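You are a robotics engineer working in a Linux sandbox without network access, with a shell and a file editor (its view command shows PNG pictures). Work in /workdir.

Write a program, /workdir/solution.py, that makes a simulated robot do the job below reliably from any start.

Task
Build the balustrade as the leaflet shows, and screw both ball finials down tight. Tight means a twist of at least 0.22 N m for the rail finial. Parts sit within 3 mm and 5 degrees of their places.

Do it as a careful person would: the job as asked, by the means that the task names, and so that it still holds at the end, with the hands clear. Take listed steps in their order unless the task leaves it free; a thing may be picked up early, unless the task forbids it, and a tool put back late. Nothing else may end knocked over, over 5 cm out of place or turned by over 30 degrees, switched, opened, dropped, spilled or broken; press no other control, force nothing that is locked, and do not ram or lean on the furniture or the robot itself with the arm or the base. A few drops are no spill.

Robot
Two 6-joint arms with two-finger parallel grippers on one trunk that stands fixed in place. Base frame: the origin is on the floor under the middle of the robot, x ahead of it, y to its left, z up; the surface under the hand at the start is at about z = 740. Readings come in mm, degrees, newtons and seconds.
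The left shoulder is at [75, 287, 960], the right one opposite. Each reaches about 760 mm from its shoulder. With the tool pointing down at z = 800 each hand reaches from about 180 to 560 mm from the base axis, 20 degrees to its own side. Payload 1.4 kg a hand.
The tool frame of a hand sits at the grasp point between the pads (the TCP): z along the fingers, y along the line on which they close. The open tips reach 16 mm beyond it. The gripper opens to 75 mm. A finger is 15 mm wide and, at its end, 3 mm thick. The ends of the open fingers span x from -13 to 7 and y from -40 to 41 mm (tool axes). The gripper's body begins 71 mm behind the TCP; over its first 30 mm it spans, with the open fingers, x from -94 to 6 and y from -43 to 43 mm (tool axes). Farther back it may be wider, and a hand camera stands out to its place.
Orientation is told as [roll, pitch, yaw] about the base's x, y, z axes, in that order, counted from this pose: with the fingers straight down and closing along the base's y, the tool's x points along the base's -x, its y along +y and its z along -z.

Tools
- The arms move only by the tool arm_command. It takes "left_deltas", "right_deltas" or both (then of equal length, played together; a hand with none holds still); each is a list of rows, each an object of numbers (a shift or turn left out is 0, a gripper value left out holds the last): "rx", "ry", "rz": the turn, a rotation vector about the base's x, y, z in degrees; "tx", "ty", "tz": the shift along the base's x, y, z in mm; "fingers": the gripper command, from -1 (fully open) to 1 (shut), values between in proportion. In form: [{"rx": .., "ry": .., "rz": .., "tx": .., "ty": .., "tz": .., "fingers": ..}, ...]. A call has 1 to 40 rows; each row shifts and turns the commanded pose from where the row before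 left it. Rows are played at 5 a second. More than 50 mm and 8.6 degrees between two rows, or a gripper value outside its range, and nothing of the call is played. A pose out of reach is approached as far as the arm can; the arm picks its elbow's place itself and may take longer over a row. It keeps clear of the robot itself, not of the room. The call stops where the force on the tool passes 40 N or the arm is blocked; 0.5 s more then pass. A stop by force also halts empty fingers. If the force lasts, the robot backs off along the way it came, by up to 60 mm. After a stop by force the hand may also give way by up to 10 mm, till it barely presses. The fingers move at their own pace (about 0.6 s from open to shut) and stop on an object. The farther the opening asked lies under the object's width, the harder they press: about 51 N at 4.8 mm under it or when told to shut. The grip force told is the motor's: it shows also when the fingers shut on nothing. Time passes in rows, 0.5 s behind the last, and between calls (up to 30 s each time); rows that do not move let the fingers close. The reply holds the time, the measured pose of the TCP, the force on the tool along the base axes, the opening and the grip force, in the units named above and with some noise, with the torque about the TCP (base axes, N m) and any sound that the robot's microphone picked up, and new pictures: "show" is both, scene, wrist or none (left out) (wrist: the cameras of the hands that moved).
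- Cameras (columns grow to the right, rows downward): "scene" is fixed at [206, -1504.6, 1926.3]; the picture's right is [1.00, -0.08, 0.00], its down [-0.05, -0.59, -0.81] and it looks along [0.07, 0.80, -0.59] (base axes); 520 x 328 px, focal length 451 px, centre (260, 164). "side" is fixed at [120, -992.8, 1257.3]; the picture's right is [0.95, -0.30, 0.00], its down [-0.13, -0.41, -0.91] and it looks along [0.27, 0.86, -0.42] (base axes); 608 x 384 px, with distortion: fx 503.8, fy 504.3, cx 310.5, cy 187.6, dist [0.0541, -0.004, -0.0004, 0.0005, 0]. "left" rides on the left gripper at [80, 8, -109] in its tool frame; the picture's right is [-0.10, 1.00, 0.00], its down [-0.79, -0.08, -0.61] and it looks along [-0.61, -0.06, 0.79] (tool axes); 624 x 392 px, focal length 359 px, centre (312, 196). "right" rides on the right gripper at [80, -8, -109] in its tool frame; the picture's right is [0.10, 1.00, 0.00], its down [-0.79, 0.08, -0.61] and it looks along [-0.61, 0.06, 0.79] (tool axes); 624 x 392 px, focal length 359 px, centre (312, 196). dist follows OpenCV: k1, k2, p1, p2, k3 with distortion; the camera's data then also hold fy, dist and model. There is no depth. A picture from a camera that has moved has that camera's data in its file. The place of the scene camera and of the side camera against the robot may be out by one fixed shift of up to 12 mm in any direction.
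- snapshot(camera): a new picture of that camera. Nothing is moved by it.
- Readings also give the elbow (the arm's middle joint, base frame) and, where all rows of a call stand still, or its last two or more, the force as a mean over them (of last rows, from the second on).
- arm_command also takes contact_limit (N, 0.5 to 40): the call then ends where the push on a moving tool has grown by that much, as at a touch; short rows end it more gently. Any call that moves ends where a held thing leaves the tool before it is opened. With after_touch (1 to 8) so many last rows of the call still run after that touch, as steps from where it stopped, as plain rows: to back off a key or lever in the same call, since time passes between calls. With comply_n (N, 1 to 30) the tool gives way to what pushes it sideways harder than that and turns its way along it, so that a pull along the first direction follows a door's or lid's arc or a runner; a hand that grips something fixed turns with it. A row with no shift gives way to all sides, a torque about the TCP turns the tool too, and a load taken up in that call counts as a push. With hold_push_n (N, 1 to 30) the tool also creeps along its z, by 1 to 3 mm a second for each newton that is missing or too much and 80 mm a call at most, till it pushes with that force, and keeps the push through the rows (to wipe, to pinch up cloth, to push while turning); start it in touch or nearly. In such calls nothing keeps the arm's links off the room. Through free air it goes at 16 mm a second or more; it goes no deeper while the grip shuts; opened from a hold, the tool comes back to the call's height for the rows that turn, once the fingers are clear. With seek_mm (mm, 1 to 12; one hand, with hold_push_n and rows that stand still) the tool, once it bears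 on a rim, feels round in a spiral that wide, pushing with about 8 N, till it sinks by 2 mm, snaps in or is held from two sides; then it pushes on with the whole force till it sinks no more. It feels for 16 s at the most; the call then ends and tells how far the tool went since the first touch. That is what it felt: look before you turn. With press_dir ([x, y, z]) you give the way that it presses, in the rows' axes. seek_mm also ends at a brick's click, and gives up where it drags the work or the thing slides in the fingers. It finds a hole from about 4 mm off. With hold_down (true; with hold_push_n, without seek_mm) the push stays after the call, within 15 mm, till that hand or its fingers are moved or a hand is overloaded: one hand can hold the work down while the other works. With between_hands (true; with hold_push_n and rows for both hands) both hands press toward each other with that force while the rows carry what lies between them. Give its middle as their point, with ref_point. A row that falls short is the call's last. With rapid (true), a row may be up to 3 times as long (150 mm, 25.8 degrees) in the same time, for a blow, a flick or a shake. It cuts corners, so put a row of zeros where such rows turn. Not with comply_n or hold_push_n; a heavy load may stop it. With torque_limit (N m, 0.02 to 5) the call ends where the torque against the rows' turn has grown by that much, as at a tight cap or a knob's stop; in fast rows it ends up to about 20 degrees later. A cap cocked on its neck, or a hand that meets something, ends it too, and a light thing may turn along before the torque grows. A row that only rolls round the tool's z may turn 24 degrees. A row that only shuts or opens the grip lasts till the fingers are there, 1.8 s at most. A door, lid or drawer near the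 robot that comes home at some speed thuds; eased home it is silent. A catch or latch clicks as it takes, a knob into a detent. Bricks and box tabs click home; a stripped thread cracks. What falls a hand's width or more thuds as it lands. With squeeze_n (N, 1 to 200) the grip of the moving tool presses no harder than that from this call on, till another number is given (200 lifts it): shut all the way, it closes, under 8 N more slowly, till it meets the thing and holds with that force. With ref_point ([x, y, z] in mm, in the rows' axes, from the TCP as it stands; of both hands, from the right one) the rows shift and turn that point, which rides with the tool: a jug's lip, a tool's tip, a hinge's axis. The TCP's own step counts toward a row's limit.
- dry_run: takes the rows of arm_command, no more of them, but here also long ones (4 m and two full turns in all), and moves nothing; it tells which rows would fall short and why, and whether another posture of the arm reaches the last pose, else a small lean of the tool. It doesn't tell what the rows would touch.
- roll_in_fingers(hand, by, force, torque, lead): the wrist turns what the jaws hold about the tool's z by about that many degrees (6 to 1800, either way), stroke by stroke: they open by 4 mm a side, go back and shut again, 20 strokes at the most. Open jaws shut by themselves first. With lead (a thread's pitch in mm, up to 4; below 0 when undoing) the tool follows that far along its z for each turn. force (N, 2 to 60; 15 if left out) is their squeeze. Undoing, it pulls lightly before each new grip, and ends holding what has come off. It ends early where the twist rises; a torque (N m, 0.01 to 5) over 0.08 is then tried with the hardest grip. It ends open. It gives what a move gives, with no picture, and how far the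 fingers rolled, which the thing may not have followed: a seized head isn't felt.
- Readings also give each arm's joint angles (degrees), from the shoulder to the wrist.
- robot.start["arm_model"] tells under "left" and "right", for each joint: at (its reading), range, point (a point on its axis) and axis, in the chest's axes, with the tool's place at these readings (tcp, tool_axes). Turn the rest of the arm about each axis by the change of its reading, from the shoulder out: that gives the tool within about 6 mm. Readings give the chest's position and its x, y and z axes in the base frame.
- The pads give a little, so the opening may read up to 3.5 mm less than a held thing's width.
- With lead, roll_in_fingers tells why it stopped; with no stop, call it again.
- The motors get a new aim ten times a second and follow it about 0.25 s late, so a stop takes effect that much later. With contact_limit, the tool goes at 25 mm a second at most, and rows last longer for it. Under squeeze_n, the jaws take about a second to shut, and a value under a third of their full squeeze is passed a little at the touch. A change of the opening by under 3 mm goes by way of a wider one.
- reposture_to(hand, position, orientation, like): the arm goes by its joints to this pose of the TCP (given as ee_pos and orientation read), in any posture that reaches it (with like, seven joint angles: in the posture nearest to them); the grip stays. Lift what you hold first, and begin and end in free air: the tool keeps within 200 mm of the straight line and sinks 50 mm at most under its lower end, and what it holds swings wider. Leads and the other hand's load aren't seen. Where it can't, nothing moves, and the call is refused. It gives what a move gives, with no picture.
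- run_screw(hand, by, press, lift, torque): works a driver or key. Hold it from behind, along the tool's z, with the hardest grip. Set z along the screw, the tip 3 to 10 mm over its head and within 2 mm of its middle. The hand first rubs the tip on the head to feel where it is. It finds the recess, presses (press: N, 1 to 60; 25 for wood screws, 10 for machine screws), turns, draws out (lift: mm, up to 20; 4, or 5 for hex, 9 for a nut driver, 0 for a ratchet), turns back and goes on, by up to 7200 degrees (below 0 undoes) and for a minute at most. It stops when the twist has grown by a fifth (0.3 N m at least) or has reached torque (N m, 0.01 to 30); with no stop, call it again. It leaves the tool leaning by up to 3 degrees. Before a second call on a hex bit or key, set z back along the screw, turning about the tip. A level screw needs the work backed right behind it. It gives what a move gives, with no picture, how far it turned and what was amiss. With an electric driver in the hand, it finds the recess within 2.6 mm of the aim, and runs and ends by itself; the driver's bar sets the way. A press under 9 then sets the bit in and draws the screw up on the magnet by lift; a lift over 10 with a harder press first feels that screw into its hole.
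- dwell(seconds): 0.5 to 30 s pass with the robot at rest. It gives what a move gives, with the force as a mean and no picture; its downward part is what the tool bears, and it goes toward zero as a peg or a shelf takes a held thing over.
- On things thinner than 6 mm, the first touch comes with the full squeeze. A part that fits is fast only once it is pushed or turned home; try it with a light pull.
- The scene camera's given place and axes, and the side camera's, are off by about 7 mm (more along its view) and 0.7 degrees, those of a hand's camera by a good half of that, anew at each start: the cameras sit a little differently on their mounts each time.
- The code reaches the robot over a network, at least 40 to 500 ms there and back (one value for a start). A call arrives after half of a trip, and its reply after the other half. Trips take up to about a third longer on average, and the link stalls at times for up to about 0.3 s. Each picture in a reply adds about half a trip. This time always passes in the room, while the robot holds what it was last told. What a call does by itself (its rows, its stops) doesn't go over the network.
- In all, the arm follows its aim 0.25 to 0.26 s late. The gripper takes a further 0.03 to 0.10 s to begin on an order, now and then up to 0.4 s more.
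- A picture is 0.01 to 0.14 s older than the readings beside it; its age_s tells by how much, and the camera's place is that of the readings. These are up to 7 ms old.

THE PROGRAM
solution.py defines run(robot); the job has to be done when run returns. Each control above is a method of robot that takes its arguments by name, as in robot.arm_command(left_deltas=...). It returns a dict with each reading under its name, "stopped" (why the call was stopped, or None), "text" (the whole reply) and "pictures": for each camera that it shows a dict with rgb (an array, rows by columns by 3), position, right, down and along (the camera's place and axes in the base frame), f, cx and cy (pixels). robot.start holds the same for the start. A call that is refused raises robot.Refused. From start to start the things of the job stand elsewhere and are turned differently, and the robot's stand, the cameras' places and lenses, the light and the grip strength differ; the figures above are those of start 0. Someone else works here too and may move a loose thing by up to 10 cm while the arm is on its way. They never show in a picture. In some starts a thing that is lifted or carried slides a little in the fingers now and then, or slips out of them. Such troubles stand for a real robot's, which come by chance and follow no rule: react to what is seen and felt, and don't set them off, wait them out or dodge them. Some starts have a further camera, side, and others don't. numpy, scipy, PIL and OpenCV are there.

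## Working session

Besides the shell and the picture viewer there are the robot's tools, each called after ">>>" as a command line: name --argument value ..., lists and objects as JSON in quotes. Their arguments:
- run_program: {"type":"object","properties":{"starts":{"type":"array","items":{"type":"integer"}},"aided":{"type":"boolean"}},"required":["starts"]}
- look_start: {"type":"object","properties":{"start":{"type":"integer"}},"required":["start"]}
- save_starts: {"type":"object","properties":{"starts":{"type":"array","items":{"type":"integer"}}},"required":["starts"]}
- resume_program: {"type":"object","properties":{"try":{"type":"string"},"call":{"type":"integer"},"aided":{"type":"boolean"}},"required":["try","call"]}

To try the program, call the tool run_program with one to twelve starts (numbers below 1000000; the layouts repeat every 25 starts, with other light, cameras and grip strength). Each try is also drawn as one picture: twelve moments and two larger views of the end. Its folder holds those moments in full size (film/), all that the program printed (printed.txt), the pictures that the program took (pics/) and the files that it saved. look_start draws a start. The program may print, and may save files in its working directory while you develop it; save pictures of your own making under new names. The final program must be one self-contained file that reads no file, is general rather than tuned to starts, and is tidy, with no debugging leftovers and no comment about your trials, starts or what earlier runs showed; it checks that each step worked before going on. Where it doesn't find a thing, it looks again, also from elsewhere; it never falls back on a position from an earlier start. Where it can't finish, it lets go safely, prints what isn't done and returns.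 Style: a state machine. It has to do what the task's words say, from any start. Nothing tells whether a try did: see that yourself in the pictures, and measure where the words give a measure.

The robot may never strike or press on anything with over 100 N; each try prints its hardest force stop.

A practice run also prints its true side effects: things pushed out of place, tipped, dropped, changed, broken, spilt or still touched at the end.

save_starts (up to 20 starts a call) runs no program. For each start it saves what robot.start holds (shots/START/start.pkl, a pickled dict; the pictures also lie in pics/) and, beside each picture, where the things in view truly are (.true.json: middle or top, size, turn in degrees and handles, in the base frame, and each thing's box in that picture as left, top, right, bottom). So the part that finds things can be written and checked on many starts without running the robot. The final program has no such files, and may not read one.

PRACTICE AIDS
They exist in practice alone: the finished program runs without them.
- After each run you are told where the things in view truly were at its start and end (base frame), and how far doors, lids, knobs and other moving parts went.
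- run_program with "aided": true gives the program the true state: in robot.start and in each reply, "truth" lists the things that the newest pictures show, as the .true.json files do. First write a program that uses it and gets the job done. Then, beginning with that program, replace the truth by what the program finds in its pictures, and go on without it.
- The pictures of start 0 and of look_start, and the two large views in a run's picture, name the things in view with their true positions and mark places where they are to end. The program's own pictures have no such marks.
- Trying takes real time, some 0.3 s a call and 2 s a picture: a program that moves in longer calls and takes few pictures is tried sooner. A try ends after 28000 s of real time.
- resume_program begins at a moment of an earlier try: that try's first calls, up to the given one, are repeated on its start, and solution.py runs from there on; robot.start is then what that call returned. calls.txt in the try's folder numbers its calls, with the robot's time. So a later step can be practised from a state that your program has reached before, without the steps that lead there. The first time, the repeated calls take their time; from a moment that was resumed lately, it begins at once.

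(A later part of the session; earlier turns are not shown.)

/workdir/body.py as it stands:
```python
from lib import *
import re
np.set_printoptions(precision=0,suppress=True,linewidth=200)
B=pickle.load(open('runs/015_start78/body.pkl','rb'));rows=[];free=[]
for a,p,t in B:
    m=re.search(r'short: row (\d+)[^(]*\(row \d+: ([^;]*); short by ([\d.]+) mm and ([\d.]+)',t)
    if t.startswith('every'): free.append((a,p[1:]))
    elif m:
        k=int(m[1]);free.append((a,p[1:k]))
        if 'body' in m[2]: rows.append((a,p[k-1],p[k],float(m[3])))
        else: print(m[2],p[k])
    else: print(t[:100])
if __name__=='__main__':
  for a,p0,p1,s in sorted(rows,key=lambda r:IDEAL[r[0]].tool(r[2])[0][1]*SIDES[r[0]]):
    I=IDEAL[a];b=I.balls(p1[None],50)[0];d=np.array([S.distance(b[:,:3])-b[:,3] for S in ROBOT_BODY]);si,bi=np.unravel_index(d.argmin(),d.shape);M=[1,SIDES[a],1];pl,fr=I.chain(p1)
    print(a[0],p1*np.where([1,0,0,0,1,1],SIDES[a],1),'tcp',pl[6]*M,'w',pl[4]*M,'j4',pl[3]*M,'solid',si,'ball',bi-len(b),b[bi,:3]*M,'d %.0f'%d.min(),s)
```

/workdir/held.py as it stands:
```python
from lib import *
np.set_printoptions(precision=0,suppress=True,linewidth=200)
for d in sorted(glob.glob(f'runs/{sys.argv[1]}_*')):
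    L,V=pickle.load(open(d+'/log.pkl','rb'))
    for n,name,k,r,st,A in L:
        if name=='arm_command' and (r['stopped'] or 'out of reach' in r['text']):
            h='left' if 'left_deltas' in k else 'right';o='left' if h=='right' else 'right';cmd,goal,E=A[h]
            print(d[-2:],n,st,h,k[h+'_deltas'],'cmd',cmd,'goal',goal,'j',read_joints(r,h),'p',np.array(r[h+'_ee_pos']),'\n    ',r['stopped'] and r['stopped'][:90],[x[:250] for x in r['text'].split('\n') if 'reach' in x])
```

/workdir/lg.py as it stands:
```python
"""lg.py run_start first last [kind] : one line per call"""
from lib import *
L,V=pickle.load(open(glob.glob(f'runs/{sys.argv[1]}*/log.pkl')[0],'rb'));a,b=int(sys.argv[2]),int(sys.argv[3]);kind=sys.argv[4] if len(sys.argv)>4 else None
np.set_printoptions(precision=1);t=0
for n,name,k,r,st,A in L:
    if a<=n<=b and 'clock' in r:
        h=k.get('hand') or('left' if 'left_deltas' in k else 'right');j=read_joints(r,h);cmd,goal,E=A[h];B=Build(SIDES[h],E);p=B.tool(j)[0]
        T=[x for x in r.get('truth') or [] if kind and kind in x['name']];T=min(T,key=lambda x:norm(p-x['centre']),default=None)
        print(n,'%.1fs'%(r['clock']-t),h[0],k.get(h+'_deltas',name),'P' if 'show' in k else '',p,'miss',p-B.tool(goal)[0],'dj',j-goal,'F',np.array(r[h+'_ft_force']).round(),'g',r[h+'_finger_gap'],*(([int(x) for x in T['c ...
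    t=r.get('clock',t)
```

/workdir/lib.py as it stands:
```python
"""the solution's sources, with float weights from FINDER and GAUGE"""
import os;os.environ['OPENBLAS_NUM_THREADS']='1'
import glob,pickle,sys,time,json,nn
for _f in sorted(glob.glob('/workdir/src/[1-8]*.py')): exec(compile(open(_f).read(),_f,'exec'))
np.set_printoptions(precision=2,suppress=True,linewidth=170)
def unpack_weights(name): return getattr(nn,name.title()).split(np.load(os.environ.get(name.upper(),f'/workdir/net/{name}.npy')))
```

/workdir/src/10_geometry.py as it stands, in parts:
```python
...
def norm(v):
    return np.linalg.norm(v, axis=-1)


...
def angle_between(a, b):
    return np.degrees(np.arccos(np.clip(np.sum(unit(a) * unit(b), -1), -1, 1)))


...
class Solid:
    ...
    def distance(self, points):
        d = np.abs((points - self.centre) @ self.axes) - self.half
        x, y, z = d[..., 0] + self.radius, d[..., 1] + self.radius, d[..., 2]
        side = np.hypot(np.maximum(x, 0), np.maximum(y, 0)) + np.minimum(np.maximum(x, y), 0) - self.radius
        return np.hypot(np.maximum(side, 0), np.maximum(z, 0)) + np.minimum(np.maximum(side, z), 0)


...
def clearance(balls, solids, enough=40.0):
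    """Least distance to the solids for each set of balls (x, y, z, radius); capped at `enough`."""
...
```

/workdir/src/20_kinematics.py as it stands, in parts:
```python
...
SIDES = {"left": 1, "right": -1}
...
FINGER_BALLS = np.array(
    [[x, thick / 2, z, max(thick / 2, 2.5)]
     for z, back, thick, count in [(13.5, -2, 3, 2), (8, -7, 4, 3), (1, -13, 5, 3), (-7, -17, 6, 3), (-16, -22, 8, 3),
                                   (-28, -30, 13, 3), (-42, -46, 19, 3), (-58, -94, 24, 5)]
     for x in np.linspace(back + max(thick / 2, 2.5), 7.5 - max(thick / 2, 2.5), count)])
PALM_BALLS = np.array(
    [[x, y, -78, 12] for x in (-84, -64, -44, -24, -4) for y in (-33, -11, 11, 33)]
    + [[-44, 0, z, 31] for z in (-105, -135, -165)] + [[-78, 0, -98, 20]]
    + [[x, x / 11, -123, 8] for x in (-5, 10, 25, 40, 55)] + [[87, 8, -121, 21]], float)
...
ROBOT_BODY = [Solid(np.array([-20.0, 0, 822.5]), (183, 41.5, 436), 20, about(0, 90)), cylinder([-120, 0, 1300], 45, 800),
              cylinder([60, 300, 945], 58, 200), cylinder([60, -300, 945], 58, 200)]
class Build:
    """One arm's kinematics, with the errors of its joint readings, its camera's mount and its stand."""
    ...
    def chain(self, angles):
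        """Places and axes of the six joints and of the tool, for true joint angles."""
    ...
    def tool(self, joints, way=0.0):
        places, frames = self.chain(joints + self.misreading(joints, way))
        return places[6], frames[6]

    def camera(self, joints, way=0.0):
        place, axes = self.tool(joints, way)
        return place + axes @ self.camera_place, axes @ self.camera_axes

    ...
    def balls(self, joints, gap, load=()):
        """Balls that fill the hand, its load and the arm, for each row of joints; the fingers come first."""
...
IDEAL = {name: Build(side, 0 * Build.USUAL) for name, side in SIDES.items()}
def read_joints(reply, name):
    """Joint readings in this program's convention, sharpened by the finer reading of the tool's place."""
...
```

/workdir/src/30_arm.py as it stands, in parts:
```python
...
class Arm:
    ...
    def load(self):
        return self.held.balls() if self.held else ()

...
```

```bash
cd /workdir && for s in 115 108 105; do echo == $s; cut -c1-420 runs/016_start$s/dev.txt | grep -v "^  " | grep -v CHECK ; done; grep -h "REST\|SET_DOWN\|WIGG\|Troub" runs/016_start110/dev.txt runs/016_start122/dev.txt | cut -c1-200; python3 held.py 016 | cut -c1-420
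```

```text
== 115
125/49 PICK rail L35 [205. -96. 772.] t15 REST Trouble: the left arm was held up: stopped in row 35 (left hand): the arm was blocked (arm near the robot's body); the commanded pose is now the measured one.
159/64 PICK rail R20 [206. -96. 771.] t15 REST Trouble: the right arm was held up: out of reach.
188/75 PICK rail L20 [206. -96. 771.] t15 REST Trouble: the left arm was held up: out of reach.
223/87 PICK rail L10 [206. -96. 771.] t15 REST Trouble: the left arm was held up: out of reach.
253/100 PICK rail R35 [206. -96. 771.] t15 REST Trouble: the right arm was held up: out of reach.
259/105 RECOVER Trouble: the right arm was held up: out of reach.
== 108
132/56 PLACE_BASE tow left -1 [-14.  53.] [665.6  35.1 -24.9] -> [641.7  71.1 -33.8] F [-1.  5.] [ 2. -7.  1.] F [-2.  6.] [ 3. -7.  1.] F [-3.  7.] [ 1. -5.  1.] now [644.2  64.3 -32.3]
172/71 PLACE_BASE tow right -1 [-48.  27.] [644.8  64.4 -32.2] -> [597.7  92.6 -31.7] F [-4.  2.] [16. -9.  1.] F [-6.  3.] [ 20. -17.   0.] F [-8.  4.] [ 18. -16.   1.] now [621.4  68.8 -31.7]
210/86 PLACE_BASE tow right -1 [-48.  27.] [621.4  68.7 -31.7] -> [574.2  96.8 -31.4] F [-4.  2.] [16. -9.  1.] F [-6.  3.] [ 20. -16.   1.] F [-8.  4.] [ 18. -15.   1.] now [596.7  77.7 -31.6]
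247/101 PLACE_BASE tow right -1 [-21.  21.] [596.3  78.  -31.6] -> [573.4  96.4 -33.1] F [-4.  4.] [11. -8.  0.] F [-5.  4.] [ 20. -17.   0.] F [-7.  5.] [ 19. -15.   0.] now [596.8  74.8 -30.8]
285/116 PLACE_BASE tow right -1 [-15.  26.] [596.7  74.1 -31.2] -> [578.   94.3 -34.3] F [-2.  4.] [ 12. -20.  -1.] F [-3.  6.] [ 11. -19.  -1.] now [594.2  73.1 -32.4]
323/131 PLACE_BASE tow right -1 [ 21. -21.] [594.2  73.4 -32.3] -> [617.2  55.1 -30.7] F [ 4. -4.] [-16.  17.   0.] F [ 5. -5.] [-10.  12.   0.] now [606.5  67.2 -30.5]
353/146 PLACE_BASE tow right -1 [-21.  21.] [606.3  66.9 -30.6] -> [583.2  85.2 -32.3] F [-4.  4.] [ 9. -8.  0.] F [-4.  4.] [ 12. -11.   0.] F [-6.  5.] [ 11. -10.   0.] now [599.   72.6 -30.8]
383/161 PLACE_BASE tow right -1 [-21.  21.] [598.6  71.4 -30.8] -> [575.6  89.7 -32.4] F [-4.  4.] [ 8. -7. -1.] F [-4.  4.] [ 15. -14.  -1.] F [-6.  5.] [ 15. -14.  -0.] now [596.   74.2 -31.8]
414/176 PLACE_BASE tow right -1 [-21.  21.] [596.   74.1 -31.7] -> [573.1  92.6 -33.2] F [-4.  4.] [ 7. -6. -0.] F [-4.  4.] [ 17. -15.  -0.] F [-6.  5.] [ 16. -15.  -0.] now [596.5  73.7 -31.4]
442/190 PLACE_BASE tow right -1 [-15.  26.] [595.7  73.  -31.2] -> [577.   93.2 -34.3] F [-2.  4.] [ 11. -19.  -0.] F [-3.  6.] [ 10. -18.  -0.] now [595.6  73.6 -31.4]
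471/204 PLACE_BASE tow right -1 [-15.  26.] [596.1  73.6 -31.5] -> [577.4  93.9 -34.6] F [-2.  4.] [ 12. -20.  -2.] F [-3.  6.] [ 11. -19.  -1.] now [596.2  73.8 -31.3]
504/219 PLACE_BASE tow right -1 [-15.  26.] [596.2  73.5 -31.3] -> [577.5  93.8 -34.4] F [-2.  4.] [ 11. -20.  -3.] F [-3.  6.] [ 11. -19.  -2.] now [595.1  73.5 -32. ]
544/235 PLACE_BASE tow right -1 [-21.  21.] [595.3  73.9 -32.1] -> [572.4  92.4 -33.5] F [-4.  4.] [ 9. -8.  0.] F [-4.  4.] [ 19. -17.   0.] F [-6.  6.] [ 18. -17.   0.] now [593.2  74.  -32.3]
584/251 PLACE_BASE tow right -1 [-21.  21.] [594.2  77.5 -32. ] -> [571.2  96.  -33.5] F [-4.  4.] [ 11. -10.   1.] F [-5.  4.] [ 21. -19.   1.] F [-7.  6.] [ 20. -18.   1.] now [595.8  73.9 -31.7]
613/262 PICK rod L70 [627. 374. 836.] t0  e [ 1.6 -3.2 -0.8] gap 10.9
658/280 FIT x60 drop0 load [40.6  0.  17.3] e [-1.  -1.3 -1.1] seen ['no', 'no'] entry true [ 3.5 -1.6] z126 t0 WIGGLE 2 5.8 rel true [ 1.6 -0.4] z97 t2
687/295 PICK rod L70 [612. 256. 836.] t0  e [ 1.3 -1.4 -0.6] gap 10.9
723/309 FIT x0 drop0 load [40.7  0.  16.3] e [-0.7 -0.5 -0.3] seen ['no', 'no'] entry  rel true [ 0.5 -0.8] z97 t0
749/323 PICK rod L70 [619. 316. 836.] t0  e [ 0.2 -1.  -0.8] gap 10.9
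784/337 FIT x-60 drop0 load [40.   0.  16.5] e [-1.5 -0.8 -0.6] seen ['no', 'no'] entry  rel true [-0.2  0.1] z97 t0
849/361 PICK rail R40 [413. -13. 771.] t15 REST e [ 0.3 -0.8  0.2] gap 37.8
894/378 SET_DOWN load [ 5.3 -0.  14. ] e [ 0.1 -1.7  2. ] seen ['no', 'no'] rel 
== 105
129/52 PICK rod R70 [506. 153. 836.] t0  Trouble: the right arm was held up: stopped in row 10 (right hand): the arm was blocked (hand on something outside); the commanded pose is now the measured one.
171/69 PICK rod L70 [519. 165. 830.] t0  e [ 8.7  6.4 -6.9] gap 10.4
189/77 FIT x0 drop0 load [40.7  0.  16.8] e [ 5.5 -6.9 -6.7] seen ['no', 'no'] ORACLE [ 3.  -0.  10.6]
237/96 FIT x0 drop0 load [37.7  0.   6.2] e [ 1.  -0.5  0.6] seen ['no', 'no'] entry true [1.  0.1] z125 t5 WIGGLE 2 6.5 WIGGLE 2 10.0 WIGGLE 3.5 9.5 WIGGLE 5 7.0 Trouble: the rod does not go in.
284/118 FIT x0 drop0 load [37.7  0.   6.2] e [-1.2  3.1  0.9] seen ['no', 'no'] ORACLE [ 0.3  0.  -3.2] entry true [-1.2  3.9] z127 t1 WIGGLE 2 4.4 WIGGLE 3.5 5.2 rel true [0. 0.] z97 t0
330/135 PICK cup L75 [407. 305. 756.] t107 REST e [-0.3 -1.6 -2. ] gap 36.7
352/144 SET_DOWN Trouble: the right arm was held up: out of reach.
393/162 SET_DOWN load [-6.3  0.   0.3] e [-0.2 -0.2 -1.2] seen ['no'] rel 
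417/175 PICK cup L80 [282.  93. 773.] t108 REST e [-1.4  2.2  0.5] gap 37.1
447/188 SET_DOWN load [-6.4  0.   0.2] e [-1.   3.1  1.3] seen ['no'] ORACLE [ 3.1  0.  -0.7] rel 
453/192 SEARCH
479/201 PICK cup R55 [296. 102. 766.] t69 REST e [ 2.7  1.3 -7.1] gap 37.1
512/214 SET_DOWN load [1.5 0.  9.9] e [ 7.5  0.9 -4. ] seen ['no'] ORACLE [-0.9 -0.   8.2] rel 
521/218 SEARCH
536/221 SEARCH
539/223 SEARCH
543/225 SEARCH
547/227 SEARCH
551/229 SEARCH
555/231 SEARCH
561/233 SEARCH
570/236 SEARCH
579/239 SEARCH
584/241 SEARCH
589/243 SEARCH
602/246 SEARCH
607/248 SEARCH
611/250 SEARCH
622/253 SEARCH
631/256 SEARCH
642/259 SEARCH
649/261 SEARCH
654/263 SEARCH
658/265 SEARCH
670/268 SEARCH
674/270 SEARCH
685/273 SEARCH
689/275 SEARCH
692/277 SEARCH
701/280 SEARCH
707/282 SEARCH
715/285 SEARCH
719/287 SEARCH
724/289 SEARCH
728/291 SEARCH
738/294 SEARCH
743/296 SEARCH
752/299 SEARCH
761/302 SEARCH
766/304 SEARCH
772/306 SEARCH
776/308 SEARCH
781/310 SEARCH
784/312 SEARCH
790/314 SEARCH
795/316 SEARCH
800/318 SEARCH
804/320 SEARCH
807/322 SEARCH
807/322 SEARCH
818/328 FINISH Not done: step 12, the cover is not in place. Not done: step 12, the cover is not in place. Not done: step 13, the rod is not in place. Not done: step 13, the rod is not in place. Not done: step 4, the cup is not in place. Not done: step 14, the sleeve is not in place. Not done: step 14, the sleeve is not in place. Not done: step 5, the urn is not in place. Not done: step 15, the bead is not in place. 
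314/129 FIT x0 drop0 load [41.5  0.  15.7] e [-2.3  1.8  0.9] seen ['no', 'no'] ORACLE [ 0.2  0.  -3. ] entry  WIGGLE 2 5.4 rel true [ 0.8 -0.7] z97 t1
662/275 FIT x0 drop0 load [0.3 0.  3.5] e [-1.2  0.3 -1. ] seen ['no'] entry true [2.1 0.9] z215 t4 WIGGLE 2 4.7 rel true [-2.2  0.6] z102 t3
768/316 FIT x0 drop0 load [ 4.   0.  11.2] e [1.4 0.  0.3] seen ['no', 'no'] entry true [-1.5  1.3] z220 t0 WIGGLE 2 4.5 rel true [0. 0.] z179 t0
262/107 PICK cup L-35 [182. 232. 761.] t29 REST e [ 1.1  1.  -0.7] gap 36.5
294/119 SET_DOWN load [1.5 0.  5.1] e [ 0.9 -0.1 -0.9] seen ['no'] rel 
399/162 PICK sleeve R-45 [253. 171. 751.] t88 REST e [0.2 0.6 0.1] gap 21.6
430/172 SET_DOWN load [-6.2  0.  19.1] e [ 0.8  0.9 -0.7] seen ['no'] rel 
00 97 PICK left 3 cmd [-72.  52. -14. -87. -17. -16.] goal [-72.  53. -13. -90. -18. -17.] j [-72.  52. -13. -89. -18. -17.] p [ 216. -292.  831.] 
     None ["left hand out of reach, approached as far as the arm can: row 3 (row 3: the arm would meet the robot's body; short by 8.0 mm and 0.0 degrees)"]
02 267 TIGHTEN right 38 cmd [  6.  30. -17. -21.  49.  81.] goal [ 32.  32. -19. -20. -49. -84.] j [ 30.  29. -14. -27. -53. -74.] p [ 488. -175.  980.] 
     stopped in row 37 (right hand): the held thing left the tool; the commanded pose is now th []
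02 284 TIGHTEN right 36 cmd [  9.  29. -21. -22.  38.  73.] goal [ 28.  31. -21. -21. -38. -75.] j [ 21.  12.   8. -62. -12. -14.] p [ 490. -157.  986.] 
     stopped in row 23 (right hand): the held thing left the tool; the commanded pose is now th []
02 300 TIGHTEN right 34 cmd [ 13.  30. -24. -20.  28.  66.] goal [ 24.  31. -25. -19. -27. -68.] j [ 23.  26. -17. -31. -26. -49.] p [ 491. -167.  983.] 
     stopped in row 30 (right hand): the held thing left the tool; the commanded pose is now th []
05 51 PICK right 10 cmd [  51.   51.   -4. -109.  -21.  -12.] goal [  50.   49.   -5. -111.  -23.  -11.] j [  49.   47.   -6. -115.  -25.  -11.] p [529. 147. 921.] 
     stopped in row 10 (right hand): the arm was blocked (hand on something outside); the comma []
05 143 SET_DOWN right 29 cmd [ 75.  25.  10. -33. -36. -91.] goal [-70. -10. -10. -20.   0.   0.] j [ 79.  10.  10. -27. -23. -98.] p [153.  38. 953.] 
     None ['right hand out of reach, approached as far as the arm can: row 5 (row 5: the arm would meet the other arm; short by 20.0 mm and 4.0 degrees)']
15 48 PICK left 35 cmd [ 70. -11.  -9. -21.  -1.   1.] goal [-61.  26.  21. -76. -32. -22.] j [-58.  25.  19. -76. -33. -23.] p [ 221. -106.  857.] 
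     stopped in row 35 (left hand): the arm was blocked (arm near the robot's body); the comman []
15 63 PICK right 9 cmd [ 49.  15.  49. -73.  20.  35.] goal [ 48.  14.  48. -72.  21.  36.] j [ 47.  12.  46. -68.  21.  37.] p [208. -84. 801.] 
     None ["right hand out of reach, approached as far as the arm can: row 5 (row 5: the arm would meet the robot's body; short by 5.0 mm and 0.0 degrees)"]
15 74 PICK left 34 cmd [ 70. -10. -11. -19.   0.  -0.] goal [-64.  36.   1. -52. -26. -26.] j [-62.  34.   0. -52. -26. -25.] p [ 212. -111.  854.] 
     None ["left hand out of reach, approached as far as the arm can: row 33 (row 33: the arm would meet the robot's body; short by 19.0 mm and 3.0 degrees)"]
15 86 PICK left 36 cmd [ 70. -11. -11. -21.   1.   1.] goal [-66.  44. -14. -36. -21. -27.] j [-65.  44. -14. -36. -21. -27.] p [ 208. -110.  844.] 
     None ["left hand out of reach, approached as far as the arm can: row 35 (row 35: the arm would meet the robot's body; short by 14.0 mm and 2.0 degrees)"]
15 99 PICK right 3 cmd [ 40.  -3.  57. -75.  33.  39.] goal [ 41.   3.  59. -83.  31.  37.] j [ 41.   0.  57. -78.  32.  37.] p [207. -86. 823.] 
     None ["right hand out of reach, approached as far as the arm can: row 2 (row 2: the arm would meet the robot's body; short by 8.0 mm and 1.0 degrees)"]
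15 104 RECOVER right 7 cmd [ 41.   0.  57. -78.  32.  37.] goal [ 41. -10.  49. -60.  32.  38.] j [ 41.   0.  57. -78.  32.  37.] p [208. -86. 823.] 
     None ["right hand out of reach, approached as far as the arm can: row 1 (row 1: the arm would meet the robot's body; short by 3.0 mm and 1.0 degrees)"]
```

```bash
cd /workdir && cat > t.py <<'E'
from lib import *
np.set_printoptions(precision=0)
for run,calls in(('016_start115',(48,63,74,86,99,104)),('016_start100',(97,))):
    L,V=pickle.load(open(f'runs/{run}/log.pkl','rb'))
    for n,name,k,r,st,A in L:
        if n in calls:
            h='left' if 'left_deltas' in k else 'right';j=read_joints(r,h);cmd,goal,E=A[h];B=IDEAL[h]
            for q in(goal,j):
                b=B.balls(q[None],r[h+'_finger_gap'])[0];d=np.array([s.distance(b[:,:3])-b[:,3] for s in ROBOT_BODY]);i=np.argsort(d.min(0))[:2];p,ax=B.tool(q)
                print(n,h,q,'p',p,'z',(ax[:,2]*100),'x',ax[:,0]*100,[(int(a),b[a],int(d[:,a].argmin()),round(d[:,a].min())) for a in i])
            print('    chain',np.array(B.chain(j)[0][2:6]).ravel())
print(len(FINGER_BALLS)*2,len(PALM_BALLS))
E
python3 t.py | sed 's/array//g'; cat body6.py | head -40
```

```text
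48 left [-61.  26.  21. -76. -32. -22.] p [ 200. -103.  843.] z [-27. -62. -74.] x [ -7.  78. -63.] [(26, ([ 170., -104.,  836.,    2.]), 0, 4), (25, ([ 170., -108.,  839.,    2.]), 0, 4)]
48 left [-58.  25.  19. -76. -33. -23.] p [ 221. -106.  857.] z [-23. -65. -72.] x [ -8.  75. -65.] [(26, ([ 192., -108.,  850.,    2.]), 0, 26), (25, ([ 192., -112.,  853.,    2.]), 0, 27)]
    chain [ 130.  187. 1199.  243.    2. 1069.  263.  -30. 1005.  263.  -30. 1005.]
63 right [ 48.  14.  48. -72.  21.  36.] p [206. -82. 788.] z [-15.  37. -92.] x [ -9. -93. -36.] [(24, ([179., -98., 850.,  12.]), 0, 4), (19, ([178., -95., 834.,  10.]), 0, 6)]
63 right [ 47.  12.  46. -68.  21.  37.] p [208. -84. 801.] z [-16.  36. -92.] x [-10. -93. -35.] [(19, ([181., -97., 847.,  10.]), 0, 9), (24, ([ 181., -100.,  863.,   12.]), 0, 11)]
    chain [ 110. -246. 1218.  232. -113. 1042.  240. -104.  969.  240. -104.  969.]
74 left [-64.  36.   1. -52. -26. -26.] p [ 200. -108.  839.] z [-29. -40. -87.] x [ -1.  91. -41.] [(26, ([ 170., -106.,  833.,    2.]), 0, 4), (25, ([ 170., -110.,  835.,    2.]), 0, 4)]
74 left [-62.  34.   0. -52. -26. -25.] p [ 212. -111.  854.] z [-26. -44. -86.] x [ -3.  90. -44.] [(26, ([ 182., -110.,  847.,    2.]), 0, 17), (25, ([ 183., -114.,  849.,    2.]), 0, 17)]
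    chain [ 138.  150. 1178.  248.  -59. 1087.  258.  -78. 1016.  258.  -78. 1016.]
86 left [-66.  44. -14. -36. -21. -27.] p [ 199. -110.  837.] z [-29. -23. -93.] x [  3.  97. -25.] [(25, ([ 169., -110.,  832.,    2.]), 0, 4), (26, ([ 169., -106.,  830.,    2.]), 0, 4)]
86 left [-65.  44. -14. -36. -21. -27.] p [ 207. -110.  844.] z [-27. -25. -93.] x [  1.  96. -26.] [(25, ([ 178., -111.,  838.,    2.]), 0, 12), (26, ([ 178., -106.,  837.,    2.]), 0, 12)]
    chain [ 146.  117. 1151.  249. -103. 1083.  253. -111. 1010.  253. -111. 1010.]
99 right [ 41.   3.  59. -83.  31.  37.] p [206. -88. 808.] z [-12.  59. -80.] x [-14. -81. -58.] [(19, ([ 177., -109.,  849.,   10.]), 0, 5), (24, ([ 177., -117.,  864.,   12.]), 0, 7)]
99 right [ 41.   0.  57. -78.  32.  37.] p [207. -86. 823.] z [-12.  59. -80.] x [-14. -80. -58.] [(16, ([ 179., -102.,  850.,    6.]), 0, 10), (19, ([ 178., -108.,  863.,   10.]), 0, 10)]
    chain [  75. -287. 1224.  213. -166. 1050.  233. -149.  981.  233. -149.  981.]
104 right [ 41. -10.  49. -60.  32.  38.] p [209. -87. 884.] z [-11.  59. -80.] x [-13. -80. -58.] [(1, ([174., -81., 876.,   2.]), 0, 22), (0, ([175., -78., 878.,   2.]), 0, 24)]
104 right [ 41.   0.  57. -78.  32.  37.] p [208. -86. 823.] z [-11.  59. -80.] x [-13. -80. -58.] [(16, ([ 174., -102.,  851.,    6.]), 0, 5), (19, ([ 173., -107.,  865.,   10.]), 0, 7)]
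    chain [  75. -287. 1224.  213. -166. 1050.  233. -149.  981.  233. -149.  981.]
97 left [-72.  53. -13. -90. -18. -17.] p [ 214. -293.  824.] z [ -7. -79. -61.] x [  9.  61. -79.] [(49, ([ 181., -246.,  862.,   12.]), 0, 10), (44, ([ 183., -257.,  850.,   10.]), 0, 11)]
97 left [-72.  52. -13. -89. -18. -17.] p [ 216. -292.  831.] z [ -6. -79. -61.] x [  9.  61. -79.] [(44, ([ 184., -257.,  857.,   10.]), 0, 13), (49, ([ 182., -245.,  869.,   12.]), 0, 14)]
    chain [ 132.   83. 1122.  204. -134. 1015.  222. -187.  967.  222. -187.  967.]
50 30
from body import *
from scipy.optimize import minimize
M=lambda a:np.array([1,SIDES[a],1,1])
def bl(a,p,g=0): return IDEAL[a].balls(p,g)*M(a)
F=np.concatenate([bl(a,p[-3:]) for a,p in free if len(p)]);H=np.concatenate([bl(a,p1[None]) for a,p0,p1,s in rows]);H0=np.concatenate([bl(a,p0[None]) for a,p0,p1,s in rows])
def model(x): return [Solid(np.array([x[0]-200,0,(x[1]+x[2])/2]),(200,x[3],(x[2]-x[1])/2)),*[cylinder([60,300*s,x[5]-80],x[4],160) for s in(1,-1)]]
def f(x):
    m=model(x);return np.sum(np.maximum(clearance(H,m,100)-x[6],0)**1.5)+np.sum(np.maximum(x[6]-clearance(F,m,100),0)**1.5)
for x0 in([140,800,860,420,50,1020,20],[130,800,850,400,45,1000,30]):
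    r=minimize(f,x0,method='Powell');print(r.x,r.fun);m=model(r.x)
    for nm,X in(('H',H),('H0',H0),('F',F)): print(nm,np.percentile(clearance(X,m,100),[0,5,25,50,75,95,100]))
for nm,X in(('H',H),('F',F)):
  for b in X:
    d=np.array([x.distance(b[:,:3])-b[:,3] for x in m]);si,bi=np.unravel_index(d.argmin(),d.shape)
    if (d.min()-r.x[6])*(1 if nm=='H' else -1)>6: print(nm,si,bi-len(b),b[bi],round(d.min()))
```

View /workdir/runs/016_start115/film.png

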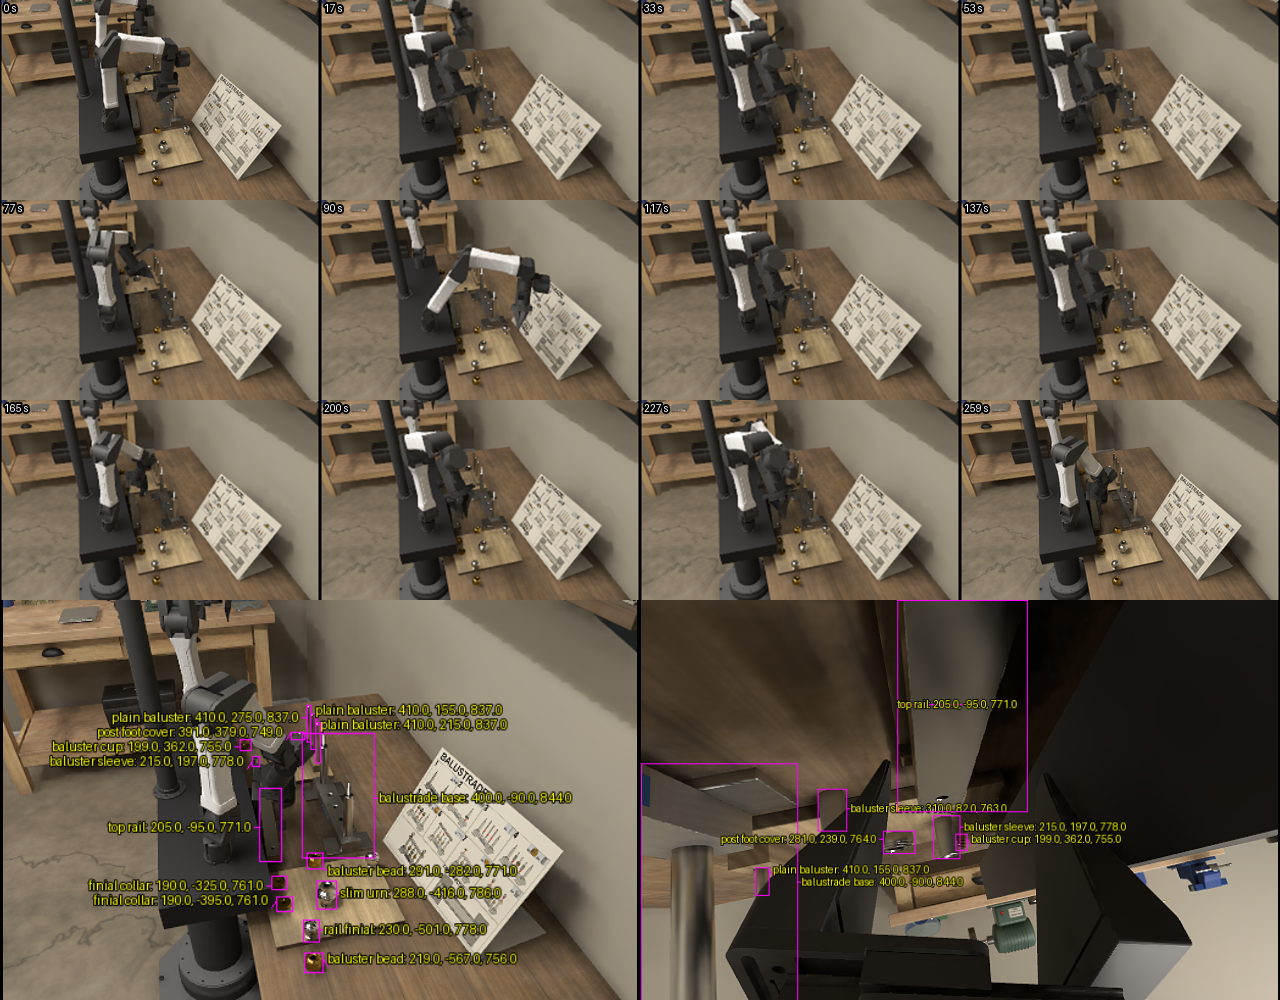

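```bash
cd /workdir && head -30 body.py | cut -c1-260; cat > t.py <<'E'
from body import *
M=lambda a:np.array([1,SIDES[a],1,1])
np.set_printoptions(precision=0)
for g in(0,40,75):
    bl=lambda a,p:IDEAL[a].balls(p,g)*M(a)
    F=np.concatenate([bl(a,p[-3:]) for a,p in free if len(p)]);H=np.concatenate([bl(a,p1[None]) for a,p0,p1,s in rows]);H0=np.concatenate([bl(a,p0[None]) for a,p0,p1,s in rows])
    for nm,X in(('H',H),('H0',H0),('F',F)):
        fin=clearance(X[:,:50],ROBOT_BODY,100)<clearance(X[:,50:],ROBOT_BODY,100)
        print(g,nm,fin.sum(),np.percentile(clearance(X[fin],ROBOT_BODY,100),[0,5,25,50,75,95,100]),(~fin).sum(),np.percentile(clearance(X[~fin],ROBOT_BODY,100),[0,5,25,50,75,95,100]))
E
python3 t.py
```

```text
from lib import *
import re
np.set_printoptions(precision=0,suppress=True,linewidth=200)
B=pickle.load(open('runs/015_start78/body.pkl','rb'));rows=[];free=[]
for a,p,t in B:
    m=re.search(r'short: row (\d+)[^(]*\(row \d+: ([^;]*); short by ([\d.]+) mm and ([\d.]+)',t)
    if t.startswith('every'): free.append((a,p[1:]))
    elif m:
        k=int(m[1]);free.append((a,p[1:k]))
        if 'body' in m[2]: rows.append((a,p[k-1],p[k],float(m[3])))
        else: print(m[2],p[k])
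    else: print(t[:100])
if __name__=='__main__':
  for a,p0,p1,s in sorted(rows,key=lambda r:IDEAL[r[0]].tool(r[2])[0][1]*SIDES[r[0]]):
    I=IDEAL[a];b=I.balls(p1[None],50)[0];d=np.array([S.distance(b[:,:3])-b[:,3] for S in ROBOT_BODY]);si,bi=np.unravel_index(d.argmin(),d.shape);M=[1,SIDES[a],1];pl,fr=I.chain(p1)
    print(a[0],p1*np.where([1,0,0,0,1,1],SIDES[a],1),'tcp',pl[6]*M,'w',pl[4]*M,'j4',pl[3]*M,'solid',si,'ball',bi-len(b),b[bi,:3]*M,'d %.0f'%d.min(),s)
the arm would meet the other arm [-84.  40. -19. -84.  33.   6.]
the arm would meet the other arm [-86.  49. -41. -16.  43.  69.]
the arm would meet the other arm [ -73.   56.  -14. -110.  -41.   57.]
the arm would meet the other arm [-85.  54. -16. -68.  53. -25.]
the arm would meet the other arm [-84.  36. -28. -40.  35. -67.]
the arm would meet the other arm [ 83.  40. -31. -58.   4. -19.]
the arm would meet the other arm [ 71.  58. -35. -65.  -7. -82.]
the arm would meet the other arm [  85.   29.    1. -100.   -8.   84.]
0 H 37 [-10.  -8.  -5.  -4.  -2.   2.  25.] 34 [-25. -17.  -9.  -6.  -4.   2.   2.]
0 H0 37 [-6. -2.  1.  1.  4.  8. 21.] 34 [-17. -10.  -3.   1.   3.   6.   7.]
0 F 326 [-6.  0.  7. 18. 44. 70. 78.] 454 [-19.  -4.   8.  24.  46.  67.  90.]
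40 H 47 [-23. -21. -16. -12.  -8.  -2.  15.] 24 [-25. -20. -10.  -7.  -5.   1.   2.]
40 H0 48 [-17. -16. -11.  -7.  -2.   3.  11.] 23 [-17. -14.  -5.  -2.   1.   6.   6.]
40 F 426 [-25. -11.  -0.  12.  36.  63.  83.] 354 [-19.  -5.   7.  24.  46.  66.  79.]
75 H 54 [-40. -33. -26. -20. -11.  -2.  12.] 17 [-15. -14. -10.  -7.  -5.   2.   2.]
75 H0 53 [-34. -28. -21. -15.  -6.   5.  10.] 18 [-17. -15.  -5.  -2.   2.   6.   6.]
75 F 511 [-41. -22.  -7.  11.  31.  56.  76.] 269 [-19.  -7.   7.  22.  46.  66.  79.]
```

```bash
cd /workdir && python3 lg.py 016_start105 45 53 plain | cut -c1-250; cat > t.py <<'E'
from ck import *
L,V=pickle.load(open('runs/016_start105/log.pkl','rb'))
for v in V:
    if 200<v['call']<330:
        B=Build(SIDES[v['h']],v['E'][int(v['h']=='right')]);p,A=B.camera(v['j'],v['way']);t=[x for x in v['truth'] if 'cup' in x['name']]
        c=np.array([360,81,770]);q=(c-p)@A;px=q[:2]/q[2]*359+[312,196]
        if q[2]>0 and 0<px[0]<624 and 0<px[1]<392: print(v['call'],v['h'],px.round(),round(norm(q)),t and t[0]['tilt'],[(m[0],m[2].round(),round(float(m[5]),1),m[6]) for m in v['marks'] if norm(m[3]-c)<40],[(s[0],round(float(s[6]),2)) for s in v['S'] if angle_between(s[1],q)<4])
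E
python3 t.py | sed 's/array//g' | head -20; python3 vw.py 016_105:199:226
```

```text
45 4.6s l 18  [ 171.6  574.4 1138.5] miss [ 2.1 -0.7  1.4] dj [-0.5  0.1 -0.4  0.2  0.5  1.4] F [2. 1. 3.] g 0.0 [508, 213, 837] 0
46 7.5s r 34  [506.5 145.1 921.1] miss [ 1.7 -6.9 -3.4] dj [-0.3 -0.1  0.6  0.4 -1.  -0.3] F [-1. -3.  2.] g 26.9 [501, 160, 837] 6
47 0.8s r 1 P [506.6 145.1 921.1] miss [ 1.9 -6.9 -3.4] dj [-0.3 -0.1  0.6  0.3 -1.1 -0.3] F [-2. -3.  2.] g 26.9 [501, 160, 837] 6
48 1.3s r 3  [515.2 148.5 919. ] miss [10.6 -3.3 19.5] dj [-0.7 -0.9 -0.8 -0.9 -1.1 -0.3] F [ 0. -2.  3.] g 26.9 [505, 160, 837] 6
49 2.5s r 9  [523.1 149.4 917.7] miss [18.4 -2.4 38.2] dj [-0.8 -1.5 -1.1 -3.9 -2.8  0.1] F [ 1. -3.  6.] g 26.9 [510, 160, 837] 7
50 2.6s r 10  [521.4 151.9 916.7] miss [16.7  0.1 37.2] dj [-0.7 -1.3 -1.5 -3.1 -2.3  0.1] F [ 0. -6.  9.] g 26.5 [509, 161, 837] 8
51 3.1s r 10  [524.5 148.  919.1] miss [19.8 -3.8 39.7] dj [-0.9 -1.6 -0.9 -4.3 -2.9  0. ] F [ 0. -2.  1.] g 26.9 [510, 160, 837] 7 [  49.3   47.2   -6.2 -115.2  -25.5  -10.5] stopped in row 10 (right hand): the arm was blocked (hand on something out
52 0.9s r reposture_to  [526.2 146.  920. ] miss [ 1.8 -1.9  0.8] dj [-0.2 -0.  -0.  -0.1 -0.3  0. ] F [ 0. -1.  0.] g 26.9 [510, 160, 837] 7
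53 1.4s l 4  [ 172.9  573.2 1137.2] miss [ 2.4 -1.5 -0.3] dj [-0.5  0.  -0.   0.2  0.   0.3] F [-2. -2. -3.] g 12.1 [508, 213, 837] 0
203 right [331.  64.] 157 166 [] []
205 left [146.  20.] 199 166 [] []
206 right [334.  64.] 157 166 [] []
208 left [160.  28.] 204 166 [] []
216 right [166. 120.] 180 180 [('cup', ([360.,  80., 770.]), 0.5, False), ('collar', ([356.,  74., 798.]), 1.0, True)] [('collar', 1.0)]
218 right [309.  97.] 255 180 [('cup', ([360.,  80., 770.]), -0.5, False), ('collar', ([356.,  74., 798.]), 1.0, False)] [('collar', 0.53)]
221 left [197. 133.] 280 180 [('collar', ([359.,  79., 786.]), 2.0, True)] [('collar', 1.0)]
223 left [330. 232.] 281 180 [('collar', ([359.,  79., 785.]), 2.0, False)] []
225 left [283. 288.] 311 180 [('collar', ([359.,  79., 785.]), 2.0, False)] []
229 left [163. 206.] 246 180 [('collar', ([360.,  80., 783.]), 3.0, False)] [('collar', 0.99)]
231 left [419. 321.] 338 180 [('collar', ([360.,  80., 781.]), 3.0, True)] [('collar', 0.47)]
241 left [376. 370.] 366 180 [('collar', ([360.,  80., 781.]), 3.0, False)] []
246 right [463. 312.] 427 180 [('collar', ([360.,  80., 780.]), 3.0, True)] [('collar', 0.94)]
248 right [608. 162.] 349 180 [('collar', ([360.,  80., 780.]), 3.0, True)] [('collar', 0.81)]
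261 left [163. 387.] 452 180 [('collar', ([360.,  80., 780.]), 3.0, False)] []
263 left [ 81. 359.] 614 180 [('collar', ([360.,  80., 780.]), 3.0, False)] [('collar', 0.55)]
268 right [360. 388.] 566 180 [('collar', ([360.,  80., 780.]), 3.0, False)] []
```

View /workdir/v/t.png

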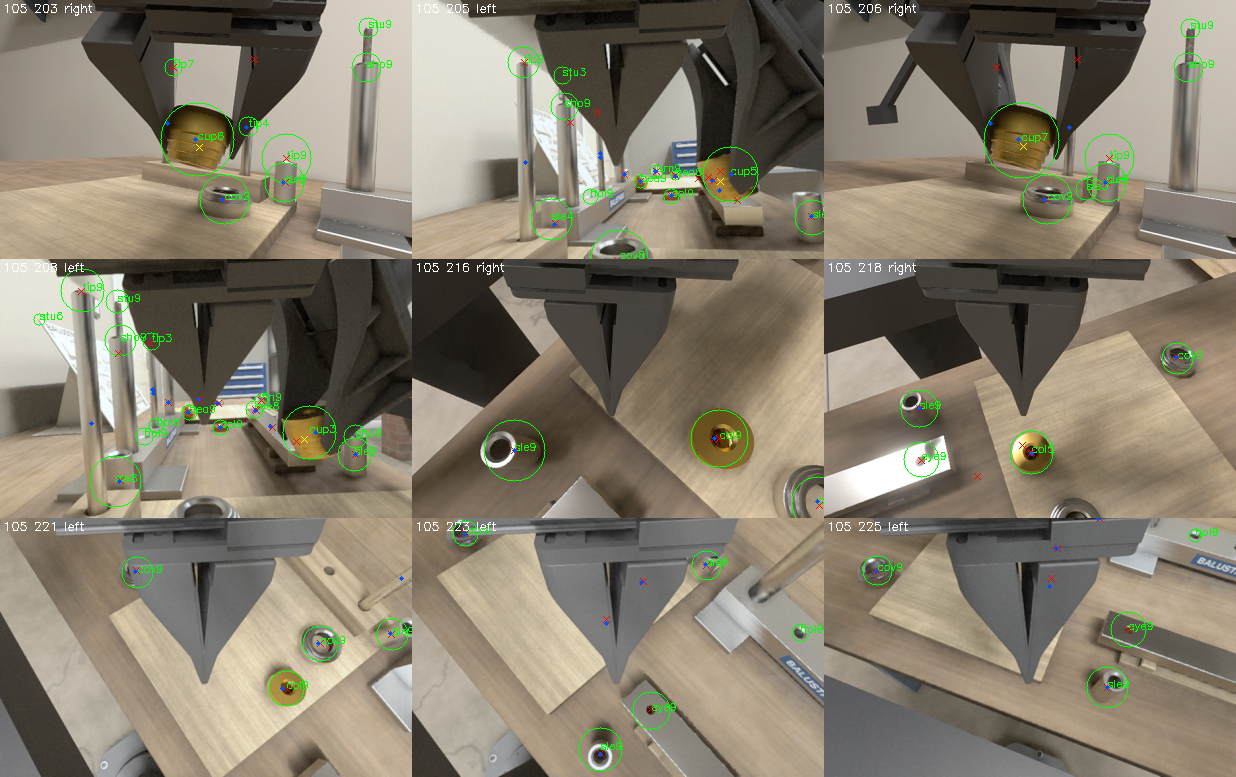

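```bash
cd /workdir && cat /tmp/mk.log | tail -n 14 | cut -c1-200; cat ev2.py; tail -qn2 net/*3.log
```

```text
runs/016_start100 53 gauge [-0.4  0.1  0.2 -0.   0.   0.1] per view [0.21 0.17 0.12 0.06 0.07 0.08]
runs/016_start102 54 gauge [ 0.   0.1  0.1 -0.   0.  -0. ] per view [0.17 0.18 0.1  0.05 0.04 0.09]
runs/016_start104 78 gauge [-0.3  0.  -0.1 -0.  -0.   0. ] per view [0.14 0.23 0.12 0.04 0.04 0.07]
runs/016_start105 110 gauge [-0.7  0.6 -0.1  0.  -0.1  0.2] per view [0.2  0.3  0.14 0.07 0.05 0.11]
runs/016_start107 53 gauge [-0.4  0.3 -0.   0.  -0.  -0. ] per view [0.13 0.19 0.14 0.06 0.05 0.08]
runs/016_start108 83 gauge [-0.4  1.6  1.1  0.1  0.2  0.1] per view [0.34 0.73 0.19 0.1  0.07 0.15]
runs/016_start110 100 gauge [ 0.3 -0.3 -0.2 -0.  -0.  -0.1] per view [0.14 0.25 0.11 0.04 0.04 0.07]
runs/016_start113 95 gauge [-0.7  0.8 -0.  -0.1  0.   0. ] per view [0.2  0.25 0.13 0.05 0.06 0.07]
runs/016_start115 30 gauge [ 0.   0.9  0.3  0.1  0.  -0. ] per view [0.23 0.22 0.16 0.06 0.08 0.12]
runs/016_start116 100 gauge [-0.2 -0.8  0.  -0.  -0.  -0. ] per view [0.19 0.23 0.13 0.04 0.04 0.07]
runs/016_start121 88 gauge [-0.  -0.7 -0.   0.  -0.   0. ] per view [0.4  0.35 0.11 0.04 0.05 0.09]
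"""ev2.py files.ix : detection by role and kind"""
from lib import *
import collections
D=nn.Data(sys.argv[1:]);eye=Eye();r=np.random.default_rng(0);st=collections.defaultdict(list);fp=collections.Counter();step=int(os.environ.get('STEP',1));N=0;bad=[]
for e in D.I[::step]:
    im,ids=D.read(e);T=e['T'].astype(float);d=norm(T[:,1:4]);v=View(None,im,359.4,None,None);K=[nn.CL[int(k)] for k in T[:,0]];N+=1
    vis=[i for i in range(len(T)) if v.shows(T[i,1:4],5) and 50<d[i]<450];S=eye.read(v,e['up'],[(unit(T[i,1:4]+r.normal(0,1.5,3)),SPANS[K[i]]/d[i]) for i in vis])
    for i in vis:
        full=(SPANS[K[i]]/d[i]*180)**2*nn_FULL[K[i]] if 0 else None
        a=(ids==32+i).sum()+.5*(ids==160+i).sum()
        if a<.5*(SPANS[K[i]]/d[i]*180)**2*(.5 if K[i] in('hole','eye','tip','stud') else 1) or d[i]>330 or T[i,7]==0: continue
        m=[s for s in S if s.kind==K[i] and norm(np.cross(T[i,1:4],s.ray))<8 and s.quality>.4];role=e['role'][i]
        key=(role if role!='moved' else 'still',K[i] if role in('own','helped','seated') else 'part' if K[i] in ROUND_KINDS else K[i])
        st[key].append((norm(np.cross(T[i,1:4],m[0].ray)),m[0].distance/d[i]-1,m[0].blur*SPANS[K[i]]) if m else (np.nan,)*3)
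    for s in S:
        if s.quality>.5 and s.distance<600 and not any(K[i]==s.kind and norm(np.cross(T[i,1:4],s.ray))<12 for i in range(len(T))): fp[s.kind]+=1;bad.append((e['file'],e['call'],s))
for k in sorted(st):
    a=np.array(st[k]);ok=np.isfinite(a[:,0]);b=a[ok] if ok.any() else a;print('%-7s %-8s n %4d found %.2f  off %.1f p90 %.1f  dist%% %+.1f sd %.1f blur %.1f'%(*k,len(a),ok.mean(),np.median(b[:,0]),np.percentile(b[:,0],90),100*np.mean(b[:,1]),100*np.std(b[:,1]),np.median(b[:,2])))
print(N,'false',dict(fp));pickle.dump([(f,c,s.kind,s.ray,s.distance,s.quality) for f,c,s in bad],open('/tmp/bad.pkl','wb'))
35 min step 10087 ce 0.1523 off 0.2230 scale 0.1456 hit 0.8774
done 10202
35 min step 17354 ce 0.1145 hit 0.9770 off 0.0599 scale 0.0457 axis 0.1357
done 17539
```

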